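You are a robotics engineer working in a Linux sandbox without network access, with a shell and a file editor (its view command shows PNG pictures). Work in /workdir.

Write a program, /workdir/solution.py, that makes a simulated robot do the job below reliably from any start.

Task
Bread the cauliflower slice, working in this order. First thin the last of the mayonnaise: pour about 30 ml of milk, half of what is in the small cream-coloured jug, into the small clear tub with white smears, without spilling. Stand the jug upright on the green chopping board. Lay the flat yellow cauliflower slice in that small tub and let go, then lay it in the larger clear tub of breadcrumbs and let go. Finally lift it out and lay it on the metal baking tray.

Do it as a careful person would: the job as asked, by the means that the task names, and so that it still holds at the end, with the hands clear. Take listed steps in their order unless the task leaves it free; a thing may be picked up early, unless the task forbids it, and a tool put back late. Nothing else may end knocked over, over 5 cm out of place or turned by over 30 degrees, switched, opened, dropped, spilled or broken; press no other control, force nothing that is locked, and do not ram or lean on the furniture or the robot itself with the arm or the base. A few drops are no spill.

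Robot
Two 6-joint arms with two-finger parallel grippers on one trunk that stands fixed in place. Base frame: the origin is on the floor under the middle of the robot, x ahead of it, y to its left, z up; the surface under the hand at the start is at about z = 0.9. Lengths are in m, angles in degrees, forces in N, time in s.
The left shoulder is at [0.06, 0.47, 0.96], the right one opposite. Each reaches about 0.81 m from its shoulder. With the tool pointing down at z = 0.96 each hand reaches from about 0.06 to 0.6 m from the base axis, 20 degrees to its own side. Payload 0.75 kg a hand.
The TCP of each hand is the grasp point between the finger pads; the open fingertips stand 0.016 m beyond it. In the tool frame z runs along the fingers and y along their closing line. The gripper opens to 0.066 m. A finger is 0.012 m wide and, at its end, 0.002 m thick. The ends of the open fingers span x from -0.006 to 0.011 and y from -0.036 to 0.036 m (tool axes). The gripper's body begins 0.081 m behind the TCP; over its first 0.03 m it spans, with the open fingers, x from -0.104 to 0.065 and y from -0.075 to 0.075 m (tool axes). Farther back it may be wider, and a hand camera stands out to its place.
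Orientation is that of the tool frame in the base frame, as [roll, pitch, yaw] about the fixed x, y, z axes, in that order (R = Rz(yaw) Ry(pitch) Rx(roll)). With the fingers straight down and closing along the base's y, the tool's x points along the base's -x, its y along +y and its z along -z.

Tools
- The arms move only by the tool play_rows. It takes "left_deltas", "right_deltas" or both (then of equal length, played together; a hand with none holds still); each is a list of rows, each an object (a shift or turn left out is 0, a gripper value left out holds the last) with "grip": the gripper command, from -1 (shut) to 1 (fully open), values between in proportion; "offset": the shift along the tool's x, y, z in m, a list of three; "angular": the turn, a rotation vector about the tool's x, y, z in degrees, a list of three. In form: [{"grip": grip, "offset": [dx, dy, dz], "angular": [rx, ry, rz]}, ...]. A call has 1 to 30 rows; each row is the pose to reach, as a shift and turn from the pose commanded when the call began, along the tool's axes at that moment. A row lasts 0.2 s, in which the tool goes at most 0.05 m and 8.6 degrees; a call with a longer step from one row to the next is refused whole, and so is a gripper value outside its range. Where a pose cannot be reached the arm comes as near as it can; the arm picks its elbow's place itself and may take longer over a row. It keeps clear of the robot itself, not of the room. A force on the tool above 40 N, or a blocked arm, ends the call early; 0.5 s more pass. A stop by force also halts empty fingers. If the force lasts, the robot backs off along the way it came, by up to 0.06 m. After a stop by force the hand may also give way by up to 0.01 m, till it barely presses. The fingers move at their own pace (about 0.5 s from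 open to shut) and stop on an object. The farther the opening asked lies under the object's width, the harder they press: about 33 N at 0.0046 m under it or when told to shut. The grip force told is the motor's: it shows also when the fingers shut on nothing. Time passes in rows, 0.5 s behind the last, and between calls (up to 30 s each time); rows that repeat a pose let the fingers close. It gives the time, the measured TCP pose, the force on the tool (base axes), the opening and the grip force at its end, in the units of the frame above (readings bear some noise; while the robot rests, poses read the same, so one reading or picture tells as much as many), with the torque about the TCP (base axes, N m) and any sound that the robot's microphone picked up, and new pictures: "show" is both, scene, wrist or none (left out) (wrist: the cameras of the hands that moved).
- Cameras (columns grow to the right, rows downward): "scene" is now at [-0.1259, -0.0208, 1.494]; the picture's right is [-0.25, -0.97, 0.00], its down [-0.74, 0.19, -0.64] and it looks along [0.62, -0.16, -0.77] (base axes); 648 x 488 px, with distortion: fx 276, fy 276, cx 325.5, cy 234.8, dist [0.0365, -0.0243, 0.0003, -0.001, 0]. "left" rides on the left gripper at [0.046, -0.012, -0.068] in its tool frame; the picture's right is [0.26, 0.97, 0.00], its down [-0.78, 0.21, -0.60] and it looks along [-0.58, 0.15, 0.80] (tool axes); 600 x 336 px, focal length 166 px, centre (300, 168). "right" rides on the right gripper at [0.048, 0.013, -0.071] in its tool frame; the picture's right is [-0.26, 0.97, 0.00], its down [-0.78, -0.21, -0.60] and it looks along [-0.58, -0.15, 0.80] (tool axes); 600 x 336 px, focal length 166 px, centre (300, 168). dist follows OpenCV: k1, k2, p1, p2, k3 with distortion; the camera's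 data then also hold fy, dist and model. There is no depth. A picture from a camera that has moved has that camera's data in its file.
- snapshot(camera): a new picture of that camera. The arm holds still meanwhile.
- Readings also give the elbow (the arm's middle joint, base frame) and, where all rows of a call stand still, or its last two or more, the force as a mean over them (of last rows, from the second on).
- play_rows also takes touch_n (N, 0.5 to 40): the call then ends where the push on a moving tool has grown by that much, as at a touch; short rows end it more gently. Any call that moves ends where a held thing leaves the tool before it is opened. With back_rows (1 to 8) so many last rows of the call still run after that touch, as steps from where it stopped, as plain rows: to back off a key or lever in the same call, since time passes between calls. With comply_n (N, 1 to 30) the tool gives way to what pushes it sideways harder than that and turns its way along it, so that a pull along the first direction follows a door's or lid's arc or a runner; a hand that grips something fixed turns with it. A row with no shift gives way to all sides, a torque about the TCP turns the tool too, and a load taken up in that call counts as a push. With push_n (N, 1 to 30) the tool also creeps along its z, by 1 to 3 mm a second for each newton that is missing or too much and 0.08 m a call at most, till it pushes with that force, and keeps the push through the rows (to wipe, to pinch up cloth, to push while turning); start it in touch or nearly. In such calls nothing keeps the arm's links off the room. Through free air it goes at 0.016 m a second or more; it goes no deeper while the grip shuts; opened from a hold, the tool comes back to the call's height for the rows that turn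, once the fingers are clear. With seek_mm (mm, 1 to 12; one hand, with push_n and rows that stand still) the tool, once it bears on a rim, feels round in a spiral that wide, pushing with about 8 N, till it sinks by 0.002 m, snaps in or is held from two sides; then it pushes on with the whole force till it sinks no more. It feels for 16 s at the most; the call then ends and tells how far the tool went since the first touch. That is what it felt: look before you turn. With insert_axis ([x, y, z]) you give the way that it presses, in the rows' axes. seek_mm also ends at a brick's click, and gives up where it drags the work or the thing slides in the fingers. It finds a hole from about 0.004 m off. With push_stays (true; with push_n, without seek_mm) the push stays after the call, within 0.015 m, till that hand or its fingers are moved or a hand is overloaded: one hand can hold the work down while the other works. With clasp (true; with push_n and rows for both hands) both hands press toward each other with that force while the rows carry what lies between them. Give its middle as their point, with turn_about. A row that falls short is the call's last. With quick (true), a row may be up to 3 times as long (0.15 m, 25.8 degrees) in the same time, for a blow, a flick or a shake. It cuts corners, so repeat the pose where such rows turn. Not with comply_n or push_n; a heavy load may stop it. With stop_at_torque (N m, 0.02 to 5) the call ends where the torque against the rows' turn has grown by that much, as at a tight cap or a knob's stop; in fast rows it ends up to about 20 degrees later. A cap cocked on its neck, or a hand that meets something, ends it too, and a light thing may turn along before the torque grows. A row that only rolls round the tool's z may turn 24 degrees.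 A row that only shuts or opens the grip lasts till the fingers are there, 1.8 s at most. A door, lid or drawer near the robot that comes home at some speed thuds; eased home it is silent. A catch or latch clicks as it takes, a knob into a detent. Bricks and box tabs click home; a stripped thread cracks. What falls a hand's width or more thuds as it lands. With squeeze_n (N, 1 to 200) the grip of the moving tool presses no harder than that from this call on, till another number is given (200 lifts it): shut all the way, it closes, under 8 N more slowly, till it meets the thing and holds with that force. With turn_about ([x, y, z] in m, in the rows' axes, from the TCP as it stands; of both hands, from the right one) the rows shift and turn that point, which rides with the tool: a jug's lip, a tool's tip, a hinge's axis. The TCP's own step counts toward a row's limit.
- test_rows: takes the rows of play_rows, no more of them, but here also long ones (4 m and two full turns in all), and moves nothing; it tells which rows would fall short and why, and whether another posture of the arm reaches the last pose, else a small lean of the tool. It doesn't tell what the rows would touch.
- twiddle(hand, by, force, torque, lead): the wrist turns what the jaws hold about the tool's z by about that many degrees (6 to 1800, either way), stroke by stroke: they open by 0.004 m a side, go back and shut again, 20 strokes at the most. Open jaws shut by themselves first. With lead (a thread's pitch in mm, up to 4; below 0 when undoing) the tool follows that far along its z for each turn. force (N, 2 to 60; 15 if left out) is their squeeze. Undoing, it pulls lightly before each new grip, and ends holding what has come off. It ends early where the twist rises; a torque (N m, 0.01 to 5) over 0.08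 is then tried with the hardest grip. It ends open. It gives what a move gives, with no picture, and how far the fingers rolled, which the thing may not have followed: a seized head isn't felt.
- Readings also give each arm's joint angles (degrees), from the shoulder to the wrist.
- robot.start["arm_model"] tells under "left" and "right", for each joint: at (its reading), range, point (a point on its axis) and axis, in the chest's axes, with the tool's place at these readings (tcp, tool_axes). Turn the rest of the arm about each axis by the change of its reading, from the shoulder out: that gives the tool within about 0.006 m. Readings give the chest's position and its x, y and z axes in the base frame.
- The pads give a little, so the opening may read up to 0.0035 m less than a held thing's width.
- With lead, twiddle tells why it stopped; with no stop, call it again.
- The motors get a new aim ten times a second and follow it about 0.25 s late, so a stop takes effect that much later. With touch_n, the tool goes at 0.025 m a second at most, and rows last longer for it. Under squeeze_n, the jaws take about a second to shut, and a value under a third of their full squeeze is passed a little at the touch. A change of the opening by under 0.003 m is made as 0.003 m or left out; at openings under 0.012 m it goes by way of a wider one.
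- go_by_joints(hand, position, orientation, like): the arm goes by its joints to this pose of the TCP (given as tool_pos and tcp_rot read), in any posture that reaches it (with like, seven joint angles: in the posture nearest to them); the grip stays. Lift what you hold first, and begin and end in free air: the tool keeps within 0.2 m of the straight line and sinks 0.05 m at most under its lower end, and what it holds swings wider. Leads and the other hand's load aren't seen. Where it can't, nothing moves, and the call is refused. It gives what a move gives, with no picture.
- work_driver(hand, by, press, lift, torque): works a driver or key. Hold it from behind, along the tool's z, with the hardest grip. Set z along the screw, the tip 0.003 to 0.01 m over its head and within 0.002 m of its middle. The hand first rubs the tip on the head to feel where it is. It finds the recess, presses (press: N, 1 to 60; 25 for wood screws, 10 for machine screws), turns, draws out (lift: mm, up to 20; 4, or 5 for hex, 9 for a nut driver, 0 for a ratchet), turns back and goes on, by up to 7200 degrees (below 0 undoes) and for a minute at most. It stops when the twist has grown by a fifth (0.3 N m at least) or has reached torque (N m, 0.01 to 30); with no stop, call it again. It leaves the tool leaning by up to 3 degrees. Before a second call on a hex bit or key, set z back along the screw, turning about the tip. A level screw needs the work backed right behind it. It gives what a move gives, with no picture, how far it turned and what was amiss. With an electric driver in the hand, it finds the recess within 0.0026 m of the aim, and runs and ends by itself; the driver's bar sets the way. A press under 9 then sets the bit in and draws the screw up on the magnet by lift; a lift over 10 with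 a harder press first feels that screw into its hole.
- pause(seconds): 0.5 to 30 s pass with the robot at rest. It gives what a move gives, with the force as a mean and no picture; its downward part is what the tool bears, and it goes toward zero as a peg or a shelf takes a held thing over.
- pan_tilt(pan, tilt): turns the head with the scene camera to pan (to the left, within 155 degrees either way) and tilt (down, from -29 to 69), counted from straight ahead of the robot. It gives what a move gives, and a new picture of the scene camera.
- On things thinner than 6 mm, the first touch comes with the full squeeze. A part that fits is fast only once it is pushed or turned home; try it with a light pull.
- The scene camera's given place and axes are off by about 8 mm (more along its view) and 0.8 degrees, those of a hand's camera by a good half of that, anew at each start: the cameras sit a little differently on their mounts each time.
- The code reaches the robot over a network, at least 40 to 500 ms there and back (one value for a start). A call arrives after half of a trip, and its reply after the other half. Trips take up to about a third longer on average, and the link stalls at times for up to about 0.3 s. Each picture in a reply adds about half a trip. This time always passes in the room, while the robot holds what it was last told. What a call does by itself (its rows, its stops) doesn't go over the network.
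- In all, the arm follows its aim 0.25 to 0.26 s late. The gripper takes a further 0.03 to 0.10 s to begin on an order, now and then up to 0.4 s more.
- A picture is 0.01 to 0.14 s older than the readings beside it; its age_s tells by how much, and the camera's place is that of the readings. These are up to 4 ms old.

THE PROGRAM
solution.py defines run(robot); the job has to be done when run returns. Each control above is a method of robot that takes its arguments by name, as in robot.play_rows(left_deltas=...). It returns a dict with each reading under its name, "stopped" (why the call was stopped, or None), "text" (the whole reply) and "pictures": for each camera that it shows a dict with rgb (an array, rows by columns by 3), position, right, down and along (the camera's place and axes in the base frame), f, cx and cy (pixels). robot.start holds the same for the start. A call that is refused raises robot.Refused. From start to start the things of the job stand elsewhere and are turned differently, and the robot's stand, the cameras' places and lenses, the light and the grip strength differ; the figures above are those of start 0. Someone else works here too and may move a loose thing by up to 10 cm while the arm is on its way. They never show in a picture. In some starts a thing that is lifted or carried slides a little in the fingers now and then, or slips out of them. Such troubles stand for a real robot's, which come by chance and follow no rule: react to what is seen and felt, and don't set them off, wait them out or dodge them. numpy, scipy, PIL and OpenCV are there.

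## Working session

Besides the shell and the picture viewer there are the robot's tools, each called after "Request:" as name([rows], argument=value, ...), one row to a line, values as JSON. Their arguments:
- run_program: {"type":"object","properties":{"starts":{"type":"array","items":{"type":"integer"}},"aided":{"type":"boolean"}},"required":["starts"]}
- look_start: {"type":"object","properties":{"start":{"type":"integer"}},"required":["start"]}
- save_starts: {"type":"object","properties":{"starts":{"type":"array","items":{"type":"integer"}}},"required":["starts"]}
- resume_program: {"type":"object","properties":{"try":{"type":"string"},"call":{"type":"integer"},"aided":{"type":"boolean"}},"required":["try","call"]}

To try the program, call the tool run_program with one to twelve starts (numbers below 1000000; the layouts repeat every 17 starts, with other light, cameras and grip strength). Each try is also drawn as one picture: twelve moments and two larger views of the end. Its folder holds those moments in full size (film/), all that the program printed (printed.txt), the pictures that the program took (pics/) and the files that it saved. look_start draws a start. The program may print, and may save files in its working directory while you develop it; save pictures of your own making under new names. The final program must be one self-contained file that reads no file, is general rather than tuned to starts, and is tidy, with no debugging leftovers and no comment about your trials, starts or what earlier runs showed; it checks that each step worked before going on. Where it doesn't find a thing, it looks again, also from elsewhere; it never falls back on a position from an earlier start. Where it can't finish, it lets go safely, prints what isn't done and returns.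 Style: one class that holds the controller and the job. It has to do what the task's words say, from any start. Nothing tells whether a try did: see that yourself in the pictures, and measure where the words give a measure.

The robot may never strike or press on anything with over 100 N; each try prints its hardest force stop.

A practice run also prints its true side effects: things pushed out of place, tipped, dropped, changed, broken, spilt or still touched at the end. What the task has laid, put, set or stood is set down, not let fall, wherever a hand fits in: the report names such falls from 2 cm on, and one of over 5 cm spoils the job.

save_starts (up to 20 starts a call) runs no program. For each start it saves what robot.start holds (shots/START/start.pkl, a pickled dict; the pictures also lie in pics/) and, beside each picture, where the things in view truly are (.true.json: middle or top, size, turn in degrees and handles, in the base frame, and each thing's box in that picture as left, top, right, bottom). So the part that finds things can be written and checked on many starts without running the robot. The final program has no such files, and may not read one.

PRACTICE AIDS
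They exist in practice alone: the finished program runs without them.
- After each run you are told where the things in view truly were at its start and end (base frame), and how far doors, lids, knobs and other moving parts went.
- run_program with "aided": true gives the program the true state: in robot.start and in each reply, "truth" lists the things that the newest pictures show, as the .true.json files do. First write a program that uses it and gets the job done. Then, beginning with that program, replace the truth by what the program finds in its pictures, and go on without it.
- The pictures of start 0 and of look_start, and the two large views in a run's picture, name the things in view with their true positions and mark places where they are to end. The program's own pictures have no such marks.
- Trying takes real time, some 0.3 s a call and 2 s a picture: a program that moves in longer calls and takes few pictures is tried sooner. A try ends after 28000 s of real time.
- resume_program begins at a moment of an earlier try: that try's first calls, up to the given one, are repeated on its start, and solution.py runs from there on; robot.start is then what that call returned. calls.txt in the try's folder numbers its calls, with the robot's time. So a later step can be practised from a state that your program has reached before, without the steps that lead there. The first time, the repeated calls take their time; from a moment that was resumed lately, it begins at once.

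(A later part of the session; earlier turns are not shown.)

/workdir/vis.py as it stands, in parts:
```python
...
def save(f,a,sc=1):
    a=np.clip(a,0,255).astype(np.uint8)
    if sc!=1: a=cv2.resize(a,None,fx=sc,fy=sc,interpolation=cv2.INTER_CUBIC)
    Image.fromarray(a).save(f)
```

```bash
cd /workdir; cat xq.py; cmp solution.py final_e.py | head -1; grep -v "  it \|calib\|settled\|laying" runs/081_start130/log.txt | awk '($1+0>270 && $1+0<392) || ($1+0>545 && $1+0<582) {p=1} ($1+0>=392 && $1+0<=545) || $1+0>=582 {p=0} p' | cut -c1-150
```

```text
RUN='070_start130'; DROPS=[(0,0.012),(3,-0.03),(0,-0.02),(2,-0.01)]
solution.py final_e.py differ: byte 774, line 16
273.7 see slice [ 0.368 -0.05  12.701] 0.81
273.7 ROOM 0.9 0.0021
280.3 see slice [ 0.37  -0.05  12.895] 0.75
280.3 above [2. 0.] 0.2
282.7 pinch [-0.2 -1.8  1.1] [ 60.  26.  82. -19.  57.  58.]
285.6 grip 0.0573 4.6
      TRUE narrow cauliflower slice [0.371, -0.051, 0.937] -165.0 180 [0.929, 0.945]
      TRUE narrow cauliflower slice [0.367, -0.051, 0.908] -144.0 180 [0.9, 0.916]
290.7 STOP stopped in row 6 (right hand): the held thing left the tool; the commanded pose is now the measured one [-0.3, -2.2, -1.0] 0.0298 [ 61.  21
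291.7 MISHAP the slice is not in the fingers
305.2 SIZED [ 0.3647 -0.0498  0.91  ] [-0.05  0.01  1.  ] 0.89
305.2 see slice [ 0.361 -0.05  32.242] 0.79
314.4 see slice [ 0.364 -0.051 34.018] 0.84
314.4 ROOM 0.9 -0.0033
314.4 PUSH [ 0.364 -0.051 34.018] [0.058 0.039 0.   ] 0 0.0087
      TRUE narrow cauliflower slice [0.43, -0.029, 0.908] -157.0 180 [0.9, 0.916]
339.4 see slice [ 0.428 -0.028 21.787] 0.84
339.4 ROOM 0.9 0.003
346.0 see slice [ 0.432 -0.028 21.403] 0.75
346.0 above [ 3.4 -0.8] -0.4
348.6 pinch [ 0.3 -1.8 -0.5] [ 55.  35.  67. -15.  60.  41.]
351.3 grip 0.058 3.8
      TRUE narrow cauliflower slice [0.43, -0.027, 0.938] -157.0 180 [0.929, 0.946]
      TRUE narrow cauliflower slice [0.423, -0.025, 0.908] -163.0 180 [0.9, 0.916]
356.5 STOP stopped in row 6 (right hand): the held thing left the tool; the commanded pose is now the measured one [2.5, 4.0, 1.8] 0.0338 [ 55.  31.  
357.4 MISHAP the slice is not in the fingers
370.7 SIZED [ 0.4231 -0.0238  0.9087] [-0.02  0.01  1.  ] 0.85
370.7 see slice [ 0.418 -0.023 13.907] 0.8
380.2 see slice [ 0.421 -0.025 16.022] 0.81
380.2 ROOM 0.9 0.0039
383.6 see slice [ 0.424 -0.025 16.32 ] 0.75
383.6 above [ 2.4 -0.5] 0.3
385.9 pinch [-0.4 -1.  -1.1] [ 57.  36.  66. -17.  62.  49.]
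388.6 grip 0.0574 4.8
      TRUE narrow cauliflower slice [0.425, -0.023, 0.939] -162.0 179 [0.93, 0.948]
      TRUE narrow cauliflower slice [0.418, -0.033, 0.976] -162.0 180 [0.967, 0.984]
545.2 carried 0.9695 0.0015
545.2 held slice [1.9 1.1] 0.8 0.66
545.2 see crumb tub [ 0.33  -0.42  -1.781] 0.76
      TRUE narrow cauliflower slice [0.329, -0.421, 0.96] -134.0 178 [0.949, 0.97]
      TRUE narrow cauliflower slice [0.328, -0.422, 0.957] -135.0 178 [0.947, 0.967]
      TRUE narrow cauliflower slice [0.328, -0.423, 0.914] -135.0 178 [0.905, 0.923]
554.1 lay [-0.8 -0.7  0.3] [ 12. -10. 129.  -3.  59. -27.]
555.0 eased 0.9208 [-2.0, 0.3, -5.1]
      TRUE narrow cauliflower slice [0.328, -0.423, 0.914] -135.0 180 [0.906, 0.922]
556.3 opened 0.921 0.066
560.1 see slice [ 0.326 -0.419 39.777] 0.66
      TRUE narrow cauliflower slice [0.328, -0.423, 0.913] -135.0 179 [0.905, 0.922]
562.5 see slice [ 0.324 -0.421 44.309] 0.76
562.5 ROOM 0.904 -0.0463
      TRUE narrow cauliflower slice [0.328, -0.423, 0.913] -135.0 180 [0.904, 0.921]
564.8 see slice [ 0.327 -0.419 45.934] 0.68
564.8 above [ 3.4 -0.3] 1.6
567.2 pinch [-2.  -0.5  1.3] [  1. -20. 140.  16.  46. -51.]
569.9 grip 0.0582 5.1
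      TRUE narrow cauliflower slice [0.329, -0.421, 0.942] -135.0 180 [0.934, 0.951]
571.8 see tray [ 0.666 -0.256 90.516] 0.82
      TRUE narrow cauliflower slice [0.326, -0.42, 0.913] -133.0 180 [0.905, 0.921]
575.0 STOP stopped in row 5 (right hand): the held thing left the tool; the commanded pose is now the measured one [-4.0, -1.6, -1.8] 0.0355 [  1. -28
575.9 MISHAP the slice is not in the fingers
```

```bash
cd /workdir; python fin.py && cp solution.py final_f.py && for n in p0 p0b p1 p2 p3; do cp $n.py ${n}_f.py; done; diff final_e.py final_f.py
```

```text
1620 lines
16c16
< from scipy.optimize import least_squares
---
> from scipy.optimize import differential_evolution, least_squares
407a408,409
> SLICE_CORNERS = np.vstack([np.array(list(product((1, -1), repeat=3))) * [x, y, 0.007]
>                            for x, y in ((0.059, 0.012), (0.047, 0.025), (0.02, 0.028))])
498a501,530
> def slab(x):
>     """Middle, axes and corners of a slice from its position, yaw, pitch, roll and taper."""
>     axes = yawed(x[3]) @ turn([0, np.radians(x[4]), 0]) @ turn([np.radians(x[5]), 0, 0])
>     corners = SLICE_CORNERS * (1 + np.outer(SLICE_CORNERS[:, 0], [0, x[6], 0]))
>     return Record(middle=x[:3], axes=axes, corners=x[:3] + corners @ axes.T)
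> 
> 
> def fit_slice(cams, place):
>     """Fit a slice near this place, however it lies, to the pictures; gives it and how well it fits."""
>     area, z, step = around(place, 0.15), COUNTER + 0.03, 0.002
>     plans = [tones(cam, area, z, step) for cam in cams]
>     maps = [np.where(plan.seen, ramp(plan.yellow, 0.1, 0.28) * ramp(maximum_filter(plan.light, 5), 0.85, 1.1),
>                      0.4).astype(np.float32) for plan in plans]
> 
>     def misfit(x):
>         corners, contrast = slab(x).corners, 0
>         for cam, yellow in zip(cams, maps):
>             shadow = cam.p + (corners - cam.p) * (z - cam.p[2]) / (corners[:, 2:] - cam.p[2])
>             hull = cv2.convexHull(((shadow[:, :2] - area[0])[:, ::-1] / step * 16).astype(np.int32))
>             inside = cv2.fillConvexPoly(np.zeros(yellow.shape, np.uint8), hull, 1, shift=4)
>             band = cv2.dilate(inside, np.ones((9, 9))) - inside
>             contrast += cv2.mean(yellow, inside)[0] - cv2.mean(yellow, band)[0]
>         return 10 * max(COUNTER - corners[:, 2].min(), 0) - contrast / len(cams)
> 
>     bounds = [*around(place, 0.05).T, (COUNTER + 0.005, COUNTER + 0.06), place[2] + np.array([-40, 40]),
>               (-50, 50), (-100, 100), (-4, 4)]
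>     best = differential_evolution(misfit, bounds, maxiter=80, popsize=10, tol=0, seed=0, polish=False)
>     return slab(best.x), -best.fun
> 
> 
784a817,818
>             if self.holds == "slice":
>                 self.places["slice"] = np.r_[self.held_pose()[0][:2], 0]
1342c1376
<         """Pinch the slice gently across its middle and lift it."""
---
>         """Pinch the slice across its middle and lift it."""
1344a1379,1381
>         if self.fallen == "slice":
>             self.level_slice()
>             self.fallen = None
1347,1350c1384,1392
<         self.move(way.pinch, step=0.005, free=False)
<         if 0.003 < self.pose()[0][2] - way.pinch[0][2] < 0.011:
<             self.settle(*way.pinch, 0.002, rounds=1)
<         if self.pose()[0][2] - way.pinch[0][2] > 0.007:
---
>         self.pinch(*way.pinch, np.r_[place[:2], self.floor_under(place)], yawed(heading(-way.pinch[1][:, 0])))
>         self.move(way.above, step=0.005)
> 
>     def pinch(self, p, R, foot, axes):
>         """Come down to the pose p, R and close gently on the slice, which has this foot and these axes."""
>         self.move((p, R), step=0.005, free=False)
>         if 0.003 < self.pose()[0][2] - p[2] < 0.011:
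>             self.settle(p, R, 0.002, rounds=1)
>         if self.pose()[0][2] - p[2] > 0.007:
1353c1395
<         self.take("slice", np.r_[place[:2], self.floor_under(place)], yawed(heading(-way.pinch[1][:, 0])))
---
>         self.take("slice", foot, axes)
1355c1397,1463
<         self.move(way.above, step=0.005)
---
> 
>     def size_up_slice(self):
>         """Look at the fallen slice from the head and twice from above; gives how it lies, or None."""
>         self.rise()
>         self.swing(PARKED)
>         cams = [self.scene()]
>         place = see_slice(cams, around(self.places["slice"], 0.2), COUNTER + 0.025)[0]
>         above = np.r_[place[:2], COUNTER + 0.13]
>         radial = heading(above - self.shoulder)
>         aside = np.clip(wrap(place[2] - radial, 180), -45, 45)
>         for back, up in ((0.07, 0.03), (0.03, 0)):
>             q = self.solve(above + back * self.inward(above) + up * UP, tool_axes(radial + aside, 85),
>                            np.r_[radial, DOWNWARD, -aside])
>             if q is None:
>                 return None
>             self.swing(q)
>             cams.append(self.look())
>         lies, fit = fit_slice(cams, place)
>         return lies if fit > 0.45 else None
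> 
>     def topple_slice(self, lies, tub):
>         """Push a slice that stands on its edge over, away from the tub's rim. Tells whether it could."""
>         shape, top = OBSTACLES[tub], lies.corners[:, 2].max()
>         away = unit(np.cross(lies.axes[:, 0], UP))
>         edge = lies.middle + SLICE.size[1] * lies.axes[:, 1] * np.sign(lies.axes[2, 1])
>         here, there = outside(shape, self.places[tub], [lies.middle, lies.middle + 0.01 * away])
>         away *= np.sign(here * (there - here))
>         tip = max(top - 0.02, shape.z + 0.003 if abs(here) < 0.05 else 0)
>         way = self.way_to_slice(np.r_[edge[:2], heading(away)], (0, 5, 10, 15))
>         if way is None or tip > top - 0.004:
>             return False
>         R = way.pinch[1]
>         p = np.r_[edge[:2], tip] - R @ FINGER[:2].mean(0)
>         self.swing(self.solve(p - 0.03 * away + 0.07 * UP, R, way.posture))
>         self.grip(NARROW, rows=3)
>         self.move((p - 0.03 * away, R), step=0.008, within=0.002)
>         self.move((p + 0.035 * away, R), (p + 0.035 * away + 0.06 * UP, R), step=0.005, free=False)
>         self.grip(OPEN, rows=3)
>         return True
> 
>     def lift_leaning_slice(self, lies):
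>         """Pinch a slice that leans or lies on a rim, with the hand leaning part of the way with it."""
>         radial = heading(lies.middle - self.shoulder)
>         aside = wrap(heading(lies.axes[:, 0]) - radial, 180)
>         along = lies.axes[:, 0] * np.sign(lies.axes[:, 0] @ yawed(radial + aside)[:, 0])
>         normal = lies.axes[:, 2] * np.sign(lies.axes[2, 2])
>         axes = np.c_[along, np.cross(normal, along), normal]
>         pitch, roll = -np.arcsin(along[2]), np.arctan2(axes[2, 1], axes[2, 2])
>         R = yawed(radial + aside) @ turn([0, pitch / 2, 0]) @ turn([np.clip(roll, -0.45, 0.45), 0, 0])
>         R = R @ tool_axes(0, 90)
>         p = lies.middle - R @ PINCH
>         self.swing(self.solve(p - 0.04 * R[:, 2] + 0.04 * UP, R, np.r_[radial, DOWNWARD, -aside]))
>         self.move((p - 0.03 * R[:, 2], R), step=0.008, within=0.002)
>         self.pinch(p, R, lies.middle - 0.008 * normal, axes)
>         self.move((p + 0.015 * UP, R), step=0.005)
> 
>     def level_slice(self):
>         """See how the fallen slice lies, and get it to lie flat if it doesn't."""
>         for _ in range(3):
>             lies = self.size_up_slice()
>             if lies is None or lies.middle[2] < COUNTER + 0.021:
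>                 return
>             tub = min((name for name in ("small tub", "crumb tub") if name in self.places),
>                       key=lambda name: outside(OBSTACLES[name], self.places[name], lies.middle))
>             if abs(lies.axes[2, 1]) < 0.6 or not self.topple_slice(lies, tub):
>                 self.lift_leaning_slice(lies)
>                 return self.lay_slice(tub)
```

Request:
run_program(starts=[194,201])

```text
start 194: the program ran to its end; ended at 291 s after 190 calls; force stops 0; side effects: none; picture: runs/082_start194/film.png
truly, at the start (base frame, m): milk jug middle [0.568, -0.14, 0.95], turned 0.0 degrees; mayonnaise tub middle [0.376, -0.294, 0.92], turned 179.0 degrees; chopping board top [0.441, 0.23, 0.907], turned 162.0 degrees; narrow cauliflower slice middle [0.36, -0.097, 0.908], turned 66.0 degrees; mayo tub top [0.376, -0.294, 0.904], turned 179.0 degrees; crumb tub top [0.381, -0.521, 0.904], turned 9.0 degrees; tray top [0.72, -0.35, 0.904], turned -90.0 degrees; crumb tub middle [0.381, -0.521, 0.926], turned 9.0 degrees; chopping board middle [0.441, 0.23, 0.903], turned 162.0 degrees; top right drawer unit drawer middle [0.509, -0.5, 0.781], slid to 0.0 (shut 0.0, open 0.475)
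truly, at the end (base frame, m): milk jug middle [0.337, 0.215, 0.957], turned 72.0 degrees; mayonnaise tub middle [0.373, -0.293, 0.92], turned 178.0 degrees; narrow cauliflower slice middle [0.675, -0.459, 0.912], turned 3.0 degrees; mayo tub top [0.373, -0.293, 0.904], turned 178.0 degrees; crumb tub top [0.381, -0.521, 0.904], turned 9.0 degrees; tray top [0.72, -0.35, 0.904], turned -90.0 degrees; crumb tub middle [0.381, -0.521, 0.926], turned 9.0 degrees; kitchen scale tare button middle [0.584, 0.755, 0.919], slid to -0.0 (shut 0.0, open 0.002)
truly, parts that move: top right drawer unit drawer slides from 0 (shut) to 475 (open) mm: 0 at the start, 0 to 0 on the way, 0 at the end; kitchen scale tare button slides from 0 (shut) to 2 (open) mm: -0 at the start, -0 to -0 on the way, -0 at the end; second right drawer unit drawer slides from 0 (shut) to 475 (open) mm: 0 at the start, 0 to 0 on the way, 0 at the end; right base cupboard door turns from 0 (shut) to 108 (open) degrees: 0 at the start, 0 to 0 on the way, 0 at the end; third right drawer unit drawer slides from 0 (shut) to 475 (open) mm: 0 at the start, 0 to 0 on the way, 0 at the end

start 201: the program ran to its end; ended at 269 s after 134 calls; force stops 0; side effects: mayo tub tipped; mayo tub was pushed out of place; picture: runs/082_start201/film.png
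truly, at the start (base frame, m): milk jug middle [0.518, -0.04, 0.95], turned 0.0 degrees; mayonnaise tub middle [0.42, -0.17, 0.92], turned -90.0 degrees; chopping board top [0.464, 0.231, 0.907], turned 8.0 degrees; narrow cauliflower slice middle [0.311, -0.012, 0.908], turned -153.0 degrees; mayo tub top [0.42, -0.17, 0.904], turned -90.0 degrees; crumb tub top [0.35, -0.386, 0.904], turned -74.0 degrees; tray top [0.67, -0.25, 0.904], turned -90.0 degrees; crumb tub middle [0.35, -0.386, 0.926], turned -74.0 degrees; chopping board middle [0.464, 0.231, 0.903], turned 8.0 degrees; top right drawer unit drawer middle [0.459, -0.4, 0.781], slid to 0.0 (shut 0.0, open 0.475); baking tray middle [0.67, -0.25, 0.909], turned -90.0 degrees
truly, at the end (base frame, m): milk jug middle [0.477, -0.127, 0.959], turned 80.0 degrees; mayonnaise tub middle [0.449, -0.157, 0.961], turned -87.0 degrees; chopping board top [0.464, 0.231, 0.907], turned 8.0 degrees; narrow cauliflower slice middle [0.311, -0.012, 0.908], turned -153.0 degrees; mayo tub top [0.435, -0.161, 0.953], turned -87.0 degrees; crumb tub top [0.35, -0.386, 0.904], turned -74.0 degrees; tray top [0.67, -0.25, 0.904], turned -90.0 degrees; crumb tub middle [0.35, -0.386, 0.926], turned -74.0 degrees; kitchen scale tare button middle [0.534, 0.855, 0.919], slid to -0.0 (shut 0.0, open 0.002)
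truly, parts that move: top right drawer unit drawer slides from 0 (shut) to 475 (open) mm: 0 at the start, 0 to 0 on the way, 0 at the end; kitchen scale tare button slides from 0 (shut) to 2 (open) mm: -0 at the start, -0 to -0 on the way, -0 at the end
Not done, as the jug is nowhere to be seen: pour the milk into the small tub; stand the jug on the board; lay the slice in the small tub; lay the slice in the breadcrumbs; lay the slice on the tray
```

```bash
cd /workdir; cmp solution.py final_f.py && echo same; ls runs/082_start201 runs/082_start201/film | head -60; cat runs/082_start201/printed.txt; tail -70 runs/082_start201/calls.txt | cut -c1-220
```

```text
same
runs/082_start201:
calls.txt
film
film.png
pics
printed.txt
solution.py

runs/082_start201/film:
00_0s.png
01_26s.png
02_59s.png
03_78s.png
04_93s.png
05_117s.png
06_135s.png
07_171s.png
08_193s.png
09_218s.png
10_256s.png
11_269s.png
Not done, as the jug is nowhere to be seen: pour the milk into the small tub; stand the jug on the board; lay the slice in the small tub; lay the slice in the breadcrumbs; lay the slice on the tray
65 135.2 s snapshot
66 141.3 s go_by_joints
67 141.5 s snapshot
68 141.7 s snapshot
69 146.6 s play_rows
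70 147.4 s play_rows
71 147.6 s snapshot
72 151.2 s go_by_joints
73 151.3 s snapshot
74 151.5 s snapshot
75 157.0 s go_by_joints
76 157.2 s snapshot
77 157.4 s snapshot
78 162.4 s play_rows
79 163.8 s go_by_joints
80 163.9 s snapshot
81 164.2 s snapshot
82 170.5 s go_by_joints
83 170.6 s snapshot
84 170.8 s snapshot
85 175.5 s play_rows
86 176.3 s play_rows
87 176.5 s snapshot
88 179.6 s go_by_joints
89 179.7 s snapshot
90 179.9 s snapshot
91 185.9 s go_by_joints
92 186.1 s snapshot
93 186.3 s snapshot
94 191.1 s play_rows
95 192.5 s go_by_joints
96 192.7 s snapshot
97 192.9 s snapshot
98 202.2 s go_by_joints
99 202.3 s snapshot
100 202.5 s snapshot
101 207.4 s play_rows
102 208.3 s play_rows
103 208.4 s snapshot
104 211.7 s go_by_joints
105 211.8 s snapshot
106 212.0 s snapshot
107 217.9 s go_by_joints
108 218.1 s snapshot
109 218.3 s snapshot
110 224.7 s play_rows
111 226.1 s go_by_joints
112 226.2 s snapshot
113 226.4 s snapshot
114 232.6 s go_by_joints
115 232.7 s snapshot
116 232.9 s snapshot
117 238.0 s play_rows
118 238.8 s play_rows
119 238.9 s snapshot
120 242.4 s go_by_joints
121 242.6 s snapshot
122 242.8 s snapshot
123 248.9 s go_by_joints
124 249.1 s snapshot
125 249.3 s snapshot
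126 254.1 s play_rows
127 255.5 s go_by_joints
128 255.7 s snapshot
129 255.9 s snapshot
130 261.5 s go_by_joints
131 261.7 s snapshot
132 261.9 s snapshot
133 266.7 s play_rows
134 268.7 s go_by_joints
```

View /workdir/runs/082_start201/film.png

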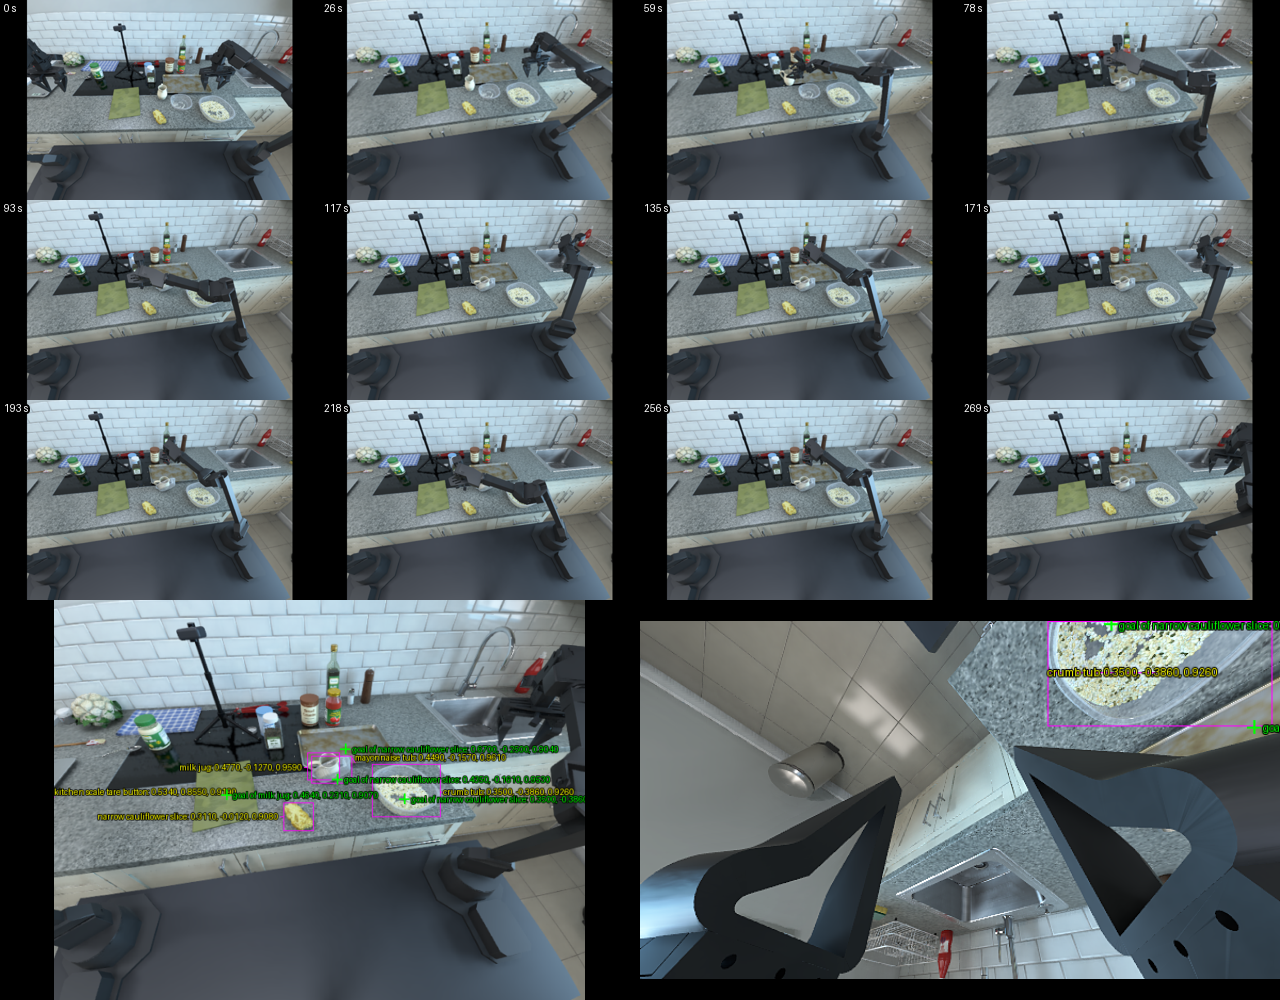

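```bash
cd /workdir; head -66 runs/082_start201/calls.txt | cut -c1-120 | paste - - -; ls runs/082_start201/pics | grep png | head -80 | tr '\n' ' '; grep -n "def " solution.py | wc -l; wc -l solution.py
```

```text
1 1.4 s go_by_joints	2 3.5 s go_by_joints	3 4.8 s pan_tilt
4 8.3 s go_by_joints	5 8.4 s snapshot	6 15.0 s go_by_joints
7 15.1 s snapshot	8 20.0 s go_by_joints	9 20.1 s snapshot
10 26.0 s play_rows	11 26.1 s snapshot	12 28.8 s go_by_joints
13 28.9 s snapshot	14 33.1 s snapshot	15 38.3 s play_rows
16 40.2 s play_rows	17 40.4 s snapshot	18 42.0 s play_rows
19 42.2 s snapshot	20 43.6 s play_rows	21 44.7 s play_rows
22 45.5 s play_rows	23 45.7 s snapshot	24 48.2 s play_rows
25 51.0 s play_rows	26 53.5 s play_rows	27 53.7 s snapshot
28 55.0 s play_rows	29 58.7 s play_rows	30 58.8 s snapshot
31 64.3 s play_rows	32 65.1 s go_by_joints	33 66.5 s play_rows
34 68.3 s go_by_joints	35 70.7 s go_by_joints	36 77.7 s play_rows
37 79.5 s play_rows	38 80.3 s play_rows	39 80.5 s snapshot
40 81.1 s snapshot	41 84.9 s go_by_joints	42 85.0 s snapshot
43 85.3 s snapshot	44 93.2 s go_by_joints	45 93.4 s snapshot
46 93.6 s snapshot	47 101.2 s go_by_joints	48 101.3 s snapshot
49 101.6 s snapshot	50 109.5 s go_by_joints	51 109.6 s snapshot
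52 109.8 s snapshot	53 116.2 s play_rows	54 117.1 s play_rows
55 117.2 s snapshot	56 120.7 s go_by_joints	57 120.8 s snapshot
58 121.1 s snapshot	59 127.0 s go_by_joints	60 127.1 s snapshot
61 127.3 s snapshot	62 133.4 s play_rows	63 134.8 s go_by_joints
64 135.0 s snapshot	65 135.2 s snapshot	66 141.3 s go_by_joints
000_left.png 000_right.png 000_scene.png 003_scene.png 005_right.png 008_right.png 010_right.png 014_scene.png 016_right.png 017_scene.png 021_right.png 023_right.png 028_right.png 033_right.png 037_scene.png 049_right.png 050_scene.png 052_scene.png 053_right.png 056_scene.png 057_right.png 060_scene.png 061_right.png 064_scene.png 065_right.png 069_scene.png 071_scene.png 072_right.png 074_scene.png 075_right.png 079_scene.png 080_right.png 082_scene.png 083_right.png 086_scene.png 088_scene.png 089_right.png 091_scene.png 092_right.png 095_scene.png 096_right.png 098_scene.png 099_right.png 102_scene.png 104_scene.png 105_right.png 107_scene.png 108_right.png 111_scene.png 112_right.png 114_scene.png 115_right.png 118_scene.png 120_scene.png 121_right.png 123_scene.png 124_right.png 127_scene.png 128_right.png 130_scene.png 131_right.png 134_scene.png 136_scene.png 137_right.png 139_scene.png 140_right.png 143_scene.png 144_right.png 146_scene.png 147_right.png 139
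1619 solution.py
```

```bash
cd /workdir; python - <<'E'
from PIL import Image
d='runs/082_start201/'
W=Image.new('RGB',(1800,1100))
for i,n in enumerate(['028_right','033_right','049_right','053_right','057_right','061_right']):
    im=Image.open(d+'pics/'+n+'.png').convert('RGB'); W.paste(im,((i%3)*600,(i//3)*336))
for i,n in enumerate(['pics/037_scene','film/03_78s','pics/050_scene']):
    im=Image.open(d+n+'.png').convert('RGB'); print(im.size)
    w,h=im.size
    c=im.crop((int(w*.38),int(h*.2),int(w*.68),int(h*.5))).resize((600,428),Image.LANCZOS); W.paste(c,(i*600,672))
W.save('v/a.png')
E
grep -n "def " p2.py p3.py | head -100
```

```text
(648, 488)
(640, 400)
(648, 488)
p2.py:4:    def posture(self, p, R):
p2.py:13:    def neck_grip(jug, azimuth):
p2.py:17:    def way_to_neck(self, jug):
p2.py:28:    def look_at_jug(self):
p2.py:47:    def take_jug(self):
p2.py:72:    def grip_neck(self, p, R, jug):
p2.py:84:    def right_jug(self):
p2.py:114:    def measure_held_jug(self):
p2.py:119:        def pose_of(x):
p2.py:132:    def check_jug_grip(self, seen=True):
p2.py:140:    def hold_jug(self):
p2.py:145:    def bend_wrist_left(self):
p2.py:164:    def pouring(self, tub, tilt):
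p2.py:176:    def jug_tilt(self):
p2.py:181:    def tilt_jug(self, tub, tilt, **options):
p2.py:186:    def watch_tub(self, tub):
p2.py:196:    def tilt_to_first_drop(self, tub):
p2.py:209:    def tilt_to_dose(self, tub):
p2.py:228:    def pour_milk(self):
p2.py:249:    def jug_stand(self, board):
p2.py:271:    def carry_jug_to_board(self):
p2.py:286:    def jug_on_board(self):
p2.py:292:    def stand_jug(self):
p2.py:299:    def set_jug_down(self, place, z):
p3.py:4:    def floor_under(self, place):
p3.py:12:    def way_to_slice(self, place, leans):
p3.py:28:    def start_on(self, way):
p3.py:36:    def clearance(self, points):
p3.py:41:    def has_room(self, place, leans):
p3.py:49:    def push_slice_clear(self, place, leans):
p3.py:75:    def draw_slice_in(self, place):
p3.py:98:    def look_at_slice(self, place, floor, learn=False):
p3.py:106:    def come_over_slice(self, leans):
p3.py:136:    def take_slice(self, leans):
p3.py:148:    def pinch(self, p, R, foot, axes):
p3.py:161:    def size_up_slice(self):
p3.py:181:    def topple_slice(self, lies, tub):
p3.py:202:    def lift_leaning_slice(self, lies):
p3.py:219:    def level_slice(self):
p3.py:231:    def slice_goal(self, name):
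p3.py:242:    def laying(self, place, z):
p3.py:254:    def see_under_hand(self, name, cams):
p3.py:262:    def lay_slice(self, name):
p3.py:280:    def carry(self, p, R, rim):
p3.py:296:    def measure_held_slice(self, cam):
p3.py:304:    def set_slice_down(self, place, z):
p3.py:316:    def put_slice(self, name):
p3.py:333:    def recover(self):
p3.py:341:    def put_back(self):
p3.py:351:    def let_go(self):
p3.py:359:    def attempt(self, step, tries):
p3.py:373:    def work(self):
p3.py:391:def run(robot):
```

View /workdir/v/a.png

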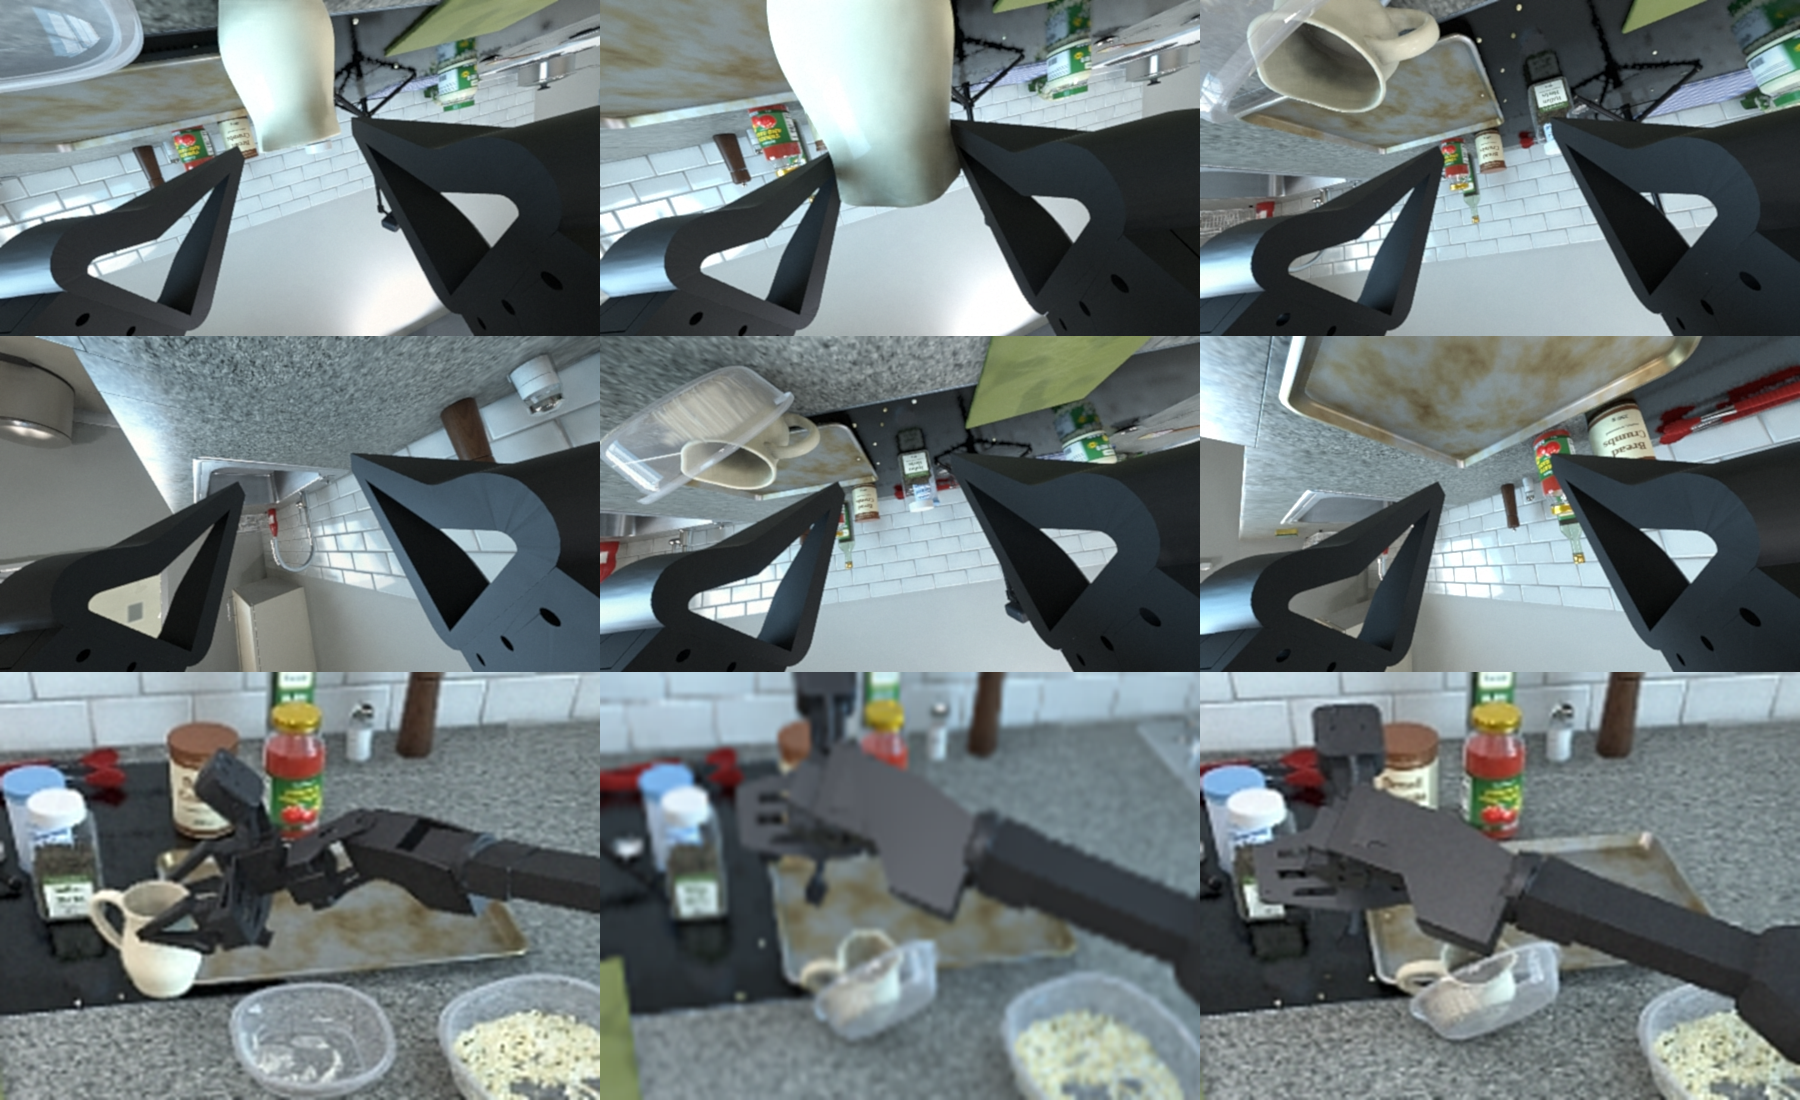

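```bash
cd /workdir; sed -n 108,248p p2.py; cat > solution.py <<'E'
def run(robot):
    s = robot.start
    print(s["text"])
    print(s.get("stopped"))
    for t in s.get("truth", []):
        print(t)
E
```

```text
        p, R = self.pose()
        self.take("jug", p + R @ PAD - JUG_NECK, yawed(place[2]))
        self.note("righted", place.round(3))
        self.measure_held_jug()
        self.set_jug_down(place, COUNTER)

    def measure_held_jug(self):
        """Find how the jug lies in the fingers; tells whether it could be made out."""
        cam = self.look()
        (p, R), axes = self.held_pose(), self.pose()[1]

        def pose_of(x):
            frame = turn(axes @ np.radians(x[3:])) @ R
            return p + R @ (JUG_NECK + x[:3]) - frame @ JUG_NECK, frame

        for slide in (0, -0.008, -0.016, -0.022):
            x, fit = fit_jug([cam], pose_of, np.array([0, 0, slide, 0, 0, 0]),
                             np.array([0.003, 0.002, 0.005, 1, 8, 1]), (20, 10, 5, 3))
            self.note("held", np.round(x[:3] * 1000, 1), np.round(x[3:], 1), round(fit, 2))
            if fit > 0.62:
                self.take("jug", *pose_of(x))
                return True
        return False

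    def check_jug_grip(self, seen=True):
        """Stand the jug down again if it has slid or swung in the fingers."""
        slid = np.linalg.norm(self.held[0] + self.held[1] @ JUG_NECK - PAD)
        self.note("slid", round(slid * 1000, 1))
        if not seen or slid > 0.009 or self.held_pose()[1][2, 2] < np.cos(np.radians(10)):
            self.put_back()
            raise RuntimeError("the jug doesn't sit well in the fingers")

    def hold_jug(self):
        if self.holds != "jug":
            self.take_jug()
        self.check_jug_grip(self.measure_held_jug())

    def bend_wrist_left(self):
        """Swing the hand from right to left through the straight wrist: from there it can roll to pour."""
        if self.joints()[4] > 0:
            p, R = self.pose()
            aside = wrap(heading(R[:, 2]) - heading(p - self.shoulder))
            right, ahead, left = (yawed(angle - aside) @ R for angle in (-22, 0, 28))
            if aside > -8:
                self.move((p, ahead @ turn([0, np.radians(18), 0])), angle=2)
            self.move((p, right), angle=2)
            q = self.joints()
            goal = self.solve(p, left, q * [1, 1, 1, 1, -1, 1])
            if goal is None:
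                raise RuntimeError("a place that the arm needs is out of its reach")
            self.follow(np.linspace(q, goal, 16)[1:], free=True)
            self.note("flipped", q.round(), goal.round(), self.joints().round())
            self.aim = inverse(self.arm, *forward(self.arm, self.aim)[:2], self.joints())[0]
            if self.joints()[4] > 0:
                raise RuntimeError("the wrist doesn't swing over")

    def pouring(self, tub, tilt):
        """Tool pose with the jug's lip over the tub, and jug and hand just above the rim.

        The jug tilts toward the lower finger, so that its weight doesn't twist it in the grip.
        """
        lean = yawed(POUR_HEADING) @ turn([0, np.radians(tilt), 0])
        foot = np.r_[tub[:2], 0] - yawed(POUR_HEADING) @ [0.006, 0, 0] - lean @ JUG_WALL[-1]
        p, R = self.holding(foot, lean @ yawed(15 - heading(self.held[1][1])))
        lowest = min(foot[2] + (JUG_WALL @ lean[2]).min() - np.interp(tilt, (0, 50), (0.042, 0.022)),
                     p[2] + (HAND @ R[2]).min() - 0.012)
        return p + (SMALL_TUB.z - lowest) * UP, R

    def jug_tilt(self):
        """How far the held jug leans the way it pours."""
        ahead, _, up = self.held_pose()[1][:, 2] @ yawed(POUR_HEADING)
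        return np.degrees(np.arctan2(ahead, up))

    def tilt_jug(self, tub, tilt, **options):
        now = self.jug_tilt()
        tilts = np.linspace(now, tilt, int(abs(tilt - now) / 15) + 2)[1:]
        self.move(*[self.pouring(tub, t) for t in tilts], **options)

    def watch_tub(self, tub):
        """Lightness of the small tub's floor. The tub has to be under the jug's lip still."""
        scene = self.scene()
        place = self.see("small tub", [scene], around(tub, 0.19))
        floor = tub_floor(scene, tub)
        self.note("floor", round(self.jug_tilt(), 1), round(floor.mean(), 3), round(float(np.median(floor)), 2))
        if place is None or np.linalg.norm(place[:2] - tub[:2]) > 0.015:
            raise RuntimeError("the small tub is not where it was")
        return floor.mean()

    def tilt_to_first_drop(self, tub):
        """Tilt the jug little by little; gives the tilt at which the tub's floor began to grow lighter."""
        tilts, floors = [], []
        for tilt in np.arange(63, 92, TILT_STEP):
            self.move(self.pouring(tub, tilt), angle=0.4)
            tilts.append(self.jug_tilt())
            floors.append(self.watch_tub(tub))
            rise = floors / np.median(floors[-8:])
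            if rise[-1] > 1.04:
                dry = np.flatnonzero(rise < 1.02)[-1]
                return np.interp(1.02, rise[dry:dry + 2], tilts[dry:dry + 2])
        raise RuntimeError("no milk comes out of the jug")

    def tilt_to_dose(self, tub):
        """The tilt of the first drop tells the fill, and from it follows the tilt that lets the dose out."""
        self.tilt_jug(tub, 50, step=0.01, angle=3, within=0.004)
        self.measure_held_jug()
        self.watch_tub(tub)
        self.tilt_jug(tub, 62, angle=1.5, within=0.004)
        self.first_drop = self.first_drop or self.tilt_to_first_drop(tub)
        fill = np.interp(self.first_drop, TILTS, KEPT)
        dose = 0.75 * DOSE + 0.25 * fill / 2
        last = np.interp(fill - dose - CLING, KEPT[::-1], TILTS[::-1])
        self.note("first drop", round(self.first_drop, 1), "fill", round(fill), "last", round(last, 1))
        tilt = self.jug_tilt()
        while self.jug_tilt() < last - 0.4 and tilt < last + 3:
            tilt += min(TILT_STEP, last - self.jug_tilt())
            self.move(self.pouring(tub, tilt), angle=0.4)
            self.watch_tub(tub)
        self.now = self.robot.pause(seconds=3)
        self.note("end tilt", round(self.jug_tilt(), 1))

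    def pour_milk(self):
        """Pour the dose into the small tub, right the jug, and see that the milk is there."""
        self.hold_jug()
        self.bend_wrist_left()
        tub = self.find("small tub")
        self.move(self.pouring(tub, 0), step=0.012, angle=3)
        self.grip(0, rows=3, squeeze_n=FIRM)
        self.note("firm", self.now["right_opening"], self.now["right_grip_force"])
        self.measure_held_jug()
        self.check_jug_grip()
        try:
            self.tilt_to_dose(tub)
        finally:
            self.tilt_jug(tub, min(self.jug_tilt(), 60), angle=3)
            self.now = self.robot.pause(seconds=1)
            self.tilt_jug(tub, 0, step=0.012, angle=3)
        self.note("pool", np.median(tub_floor(self.scene(), tub)).round(2))
        if np.median(tub_floor(self.scene(), self.find("small tub"))) < 1.45:
            self.first_drop = None
            raise RuntimeError("the milk doesn't cover the tub's floor")
```

Request:
resume_program(try="082_start201", call=36, aided=true)

```text
start 201: the program ran to its end; ended at 78 s after 0 calls; force stops 0; side effects: mayo tub tipped; mayo tub was pushed out of place; picture: runs/083_start201/film.png
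truly, at the start (base frame, m): milk jug middle [0.518, -0.04, 0.95], turned 0.0 degrees; mayonnaise tub middle [0.42, -0.17, 0.92], turned -90.0 degrees; chopping board top [0.464, 0.231, 0.907], turned 8.0 degrees; narrow cauliflower slice middle [0.311, -0.012, 0.908], turned -153.0 degrees; mayo tub top [0.42, -0.17, 0.904], turned -90.0 degrees; crumb tub top [0.35, -0.386, 0.904], turned -74.0 degrees; tray top [0.67, -0.25, 0.904], turned -90.0 degrees; crumb tub middle [0.35, -0.386, 0.926], turned -74.0 degrees; chopping board middle [0.464, 0.231, 0.903], turned 8.0 degrees; top right drawer unit drawer middle [0.459, -0.4, 0.781], slid to 0.0 (shut 0.0, open 0.475); baking tray middle [0.67, -0.25, 0.909], turned -90.0 degrees
truly, at the end (base frame, m): milk jug middle [0.477, -0.127, 0.959], turned 80.0 degrees; mayonnaise tub middle [0.449, -0.157, 0.961], turned -87.0 degrees; chopping board top [0.464, 0.231, 0.907], turned 8.0 degrees; narrow cauliflower slice middle [0.311, -0.012, 0.908], turned -153.0 degrees; mayo tub top [0.435, -0.161, 0.953], turned -87.0 degrees; crumb tub top [0.35, -0.386, 0.904], turned -74.0 degrees; tray top [0.67, -0.25, 0.904], turned -90.0 degrees; herb jar lid middle [0.73, 0.05, 1.028], turned -90.0 degrees; baking tray middle [0.67, -0.25, 0.909], turned -90.0 degrees; herb jar middle [0.73, 0.05, 0.967], turned -90.0 degrees; crumb tub middle [0.35, -0.386, 0.926], turned -74.0 degrees; chopping board middle [0.464, 0.231, 0.903], turned 8.0 degrees; topping canister lid middle [0.827, 0.078, 1.011], turned -70.0 degrees; lid middle [0.87, -0.24, 1.054], turned -80.0 degrees; grated topping canister middle [0.827, 0.078, 0.956], turned -70.0 degrees; kitchen scale tare button middle [0.534, 0.855, 0.919],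 slid to -0.0 (shut 0.0, open 0.002)
truly, parts that move: top right drawer unit drawer slides from 0 (shut) to 475 (open) mm: 0 at the start, 0 to 0 on the way, 0 at the end; kitchen scale tare button slides from 0 (shut) to 2 (open) mm: -0 at the start, -0 to -0 on the way, -0 at the end

right_torque: [0.16, -0.28, 0.22]
right_opening: 0.0658
right_grip_force: 0.0
right_joint angles: [55.9, 19.2, 0.0, 64.3, -43.6, 68.6, 67.0]
right_elbow: [0.1469, -0.3417, 1.2239]
right joints allow a turn about the tool's z of: [100.0, -240.0]
chest position: [-0.0002, -0.0, 0.96]
chest axes: [[1.0, 0.0, 0.0], [0.0, 1.0, 0.0], [0.0, 0.0, 1.0]]
head pan, tilt: [-9.0, 47.0]
None
{'name': 'milk jug', 'centre': [0.477, -0.127, 0.959], 'size': [0.115, 0.075, 0.1], 'yaw': 80.0, 'tilt': 21, 'foot_top_z': [0.895, 1.023], 'handles': [[0.482, -0.073, 0.967]]}
{'name': 'mayonnaise tub', 'centre': [0.449, -0.157, 0.961], 'size': [0.152, 0.149, 0.04], 'yaw': -87.0, 'tilt': 61, 'foot_top_z': [0.863, 1.058]}
{'name': 'chopping board', 'top': [0.464, 0.231, 0.907], 'size': [0.28, 0.18], 'yaw': 8.0}
{'name': 'narrow cauliflower slice', 'centre': [0.311, -0.012, 0.908], 'size': [0.119, 0.062, 0.016], 'yaw': -153.0, 'tilt': 0, 'foot_top_z': [0.9, 0.916]}
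{'name': 'mayo tub', 'top': [0.435, -0.161, 0.953], 'size': [0.086, 0.084], 'yaw': -87.0}
{'name': 'crumb tub', 'top': [0.35, -0.386, 0.904], 'size': [0.122, 0.13], 'yaw': -74.0}
{'name': 'tray', 'top': [0.67, -0.25, 0.904], 'size': [0.355, 0.235], 'yaw': -90.0}
{'name': 'herb jar lid', 'centre': [0.73, 0.05, 1.028], 'size': [0.059, 0.059, 0.018], 'yaw': -90.0, 'tilt': 0, 'foot_top_z': [1.019, 1.037]}
{'name': 'baking tray', 'centre': [0.67, -0.25, 0.909], 'size': [0.39, 0.27, 0.018], 'yaw': -90.0, 'tilt': 0, 'foot_top_z': [0.9, 0.918]}
{'name': 'herb jar', 'centre': [0.73, 0.05, 0.967], 'size': [0.076, 0.076, 0.134], 'yaw': -90.0, 'tilt': 0, 'foot_top_z': [0.9, 1.034]}
{'name': 'crumb tub', 'centre': [0.35, -0.386, 0.926], 'size': [0.202, 0.216, 0.052], 'yaw': -74.0, 'tilt': 0, 'foot_top_z': [0.9, 0.952]}
{'name': 'chopping board', 'centre': [0.464, 0.231, 0.903], 'size': [0.3, 0.2, 0.007], 'yaw': 8.0, 'tilt': 0, 'foot_top_z': [0.9, 0.907]}
{'name': 'topping canister lid', 'centre': [0.827, 0.078, 1.011], 'size': [0.074, 0.073, 0.009], 'yaw': -70.0, 'tilt': 0, 'foot_top_z': [1.006, 1.015]}
{'name': 'lid', 'centre': [0.87, -0.24, 1.054], 'size': [0.061, 0.06, 0.014], 'yaw': -80.0, 'tilt': 0, 'foot_top_z': [1.047, 1.061]}
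{'name': 'grated topping canister', 'centre': [0.827, 0.078, 0.956], 'size': [0.068, 0.068, 0.112], 'yaw': -70.0, 'tilt': 0, 'foot_top_z': [0.9, 1.012]}
{'name': 'breadcrumb canister lid', 'centre': [0.9, -0.13, 1.019], 'size': [0.091, 0.089, 0.009], 'yaw': -100.0, 'tilt': 0, 'foot_top_z': [1.014, 1.023]}
```

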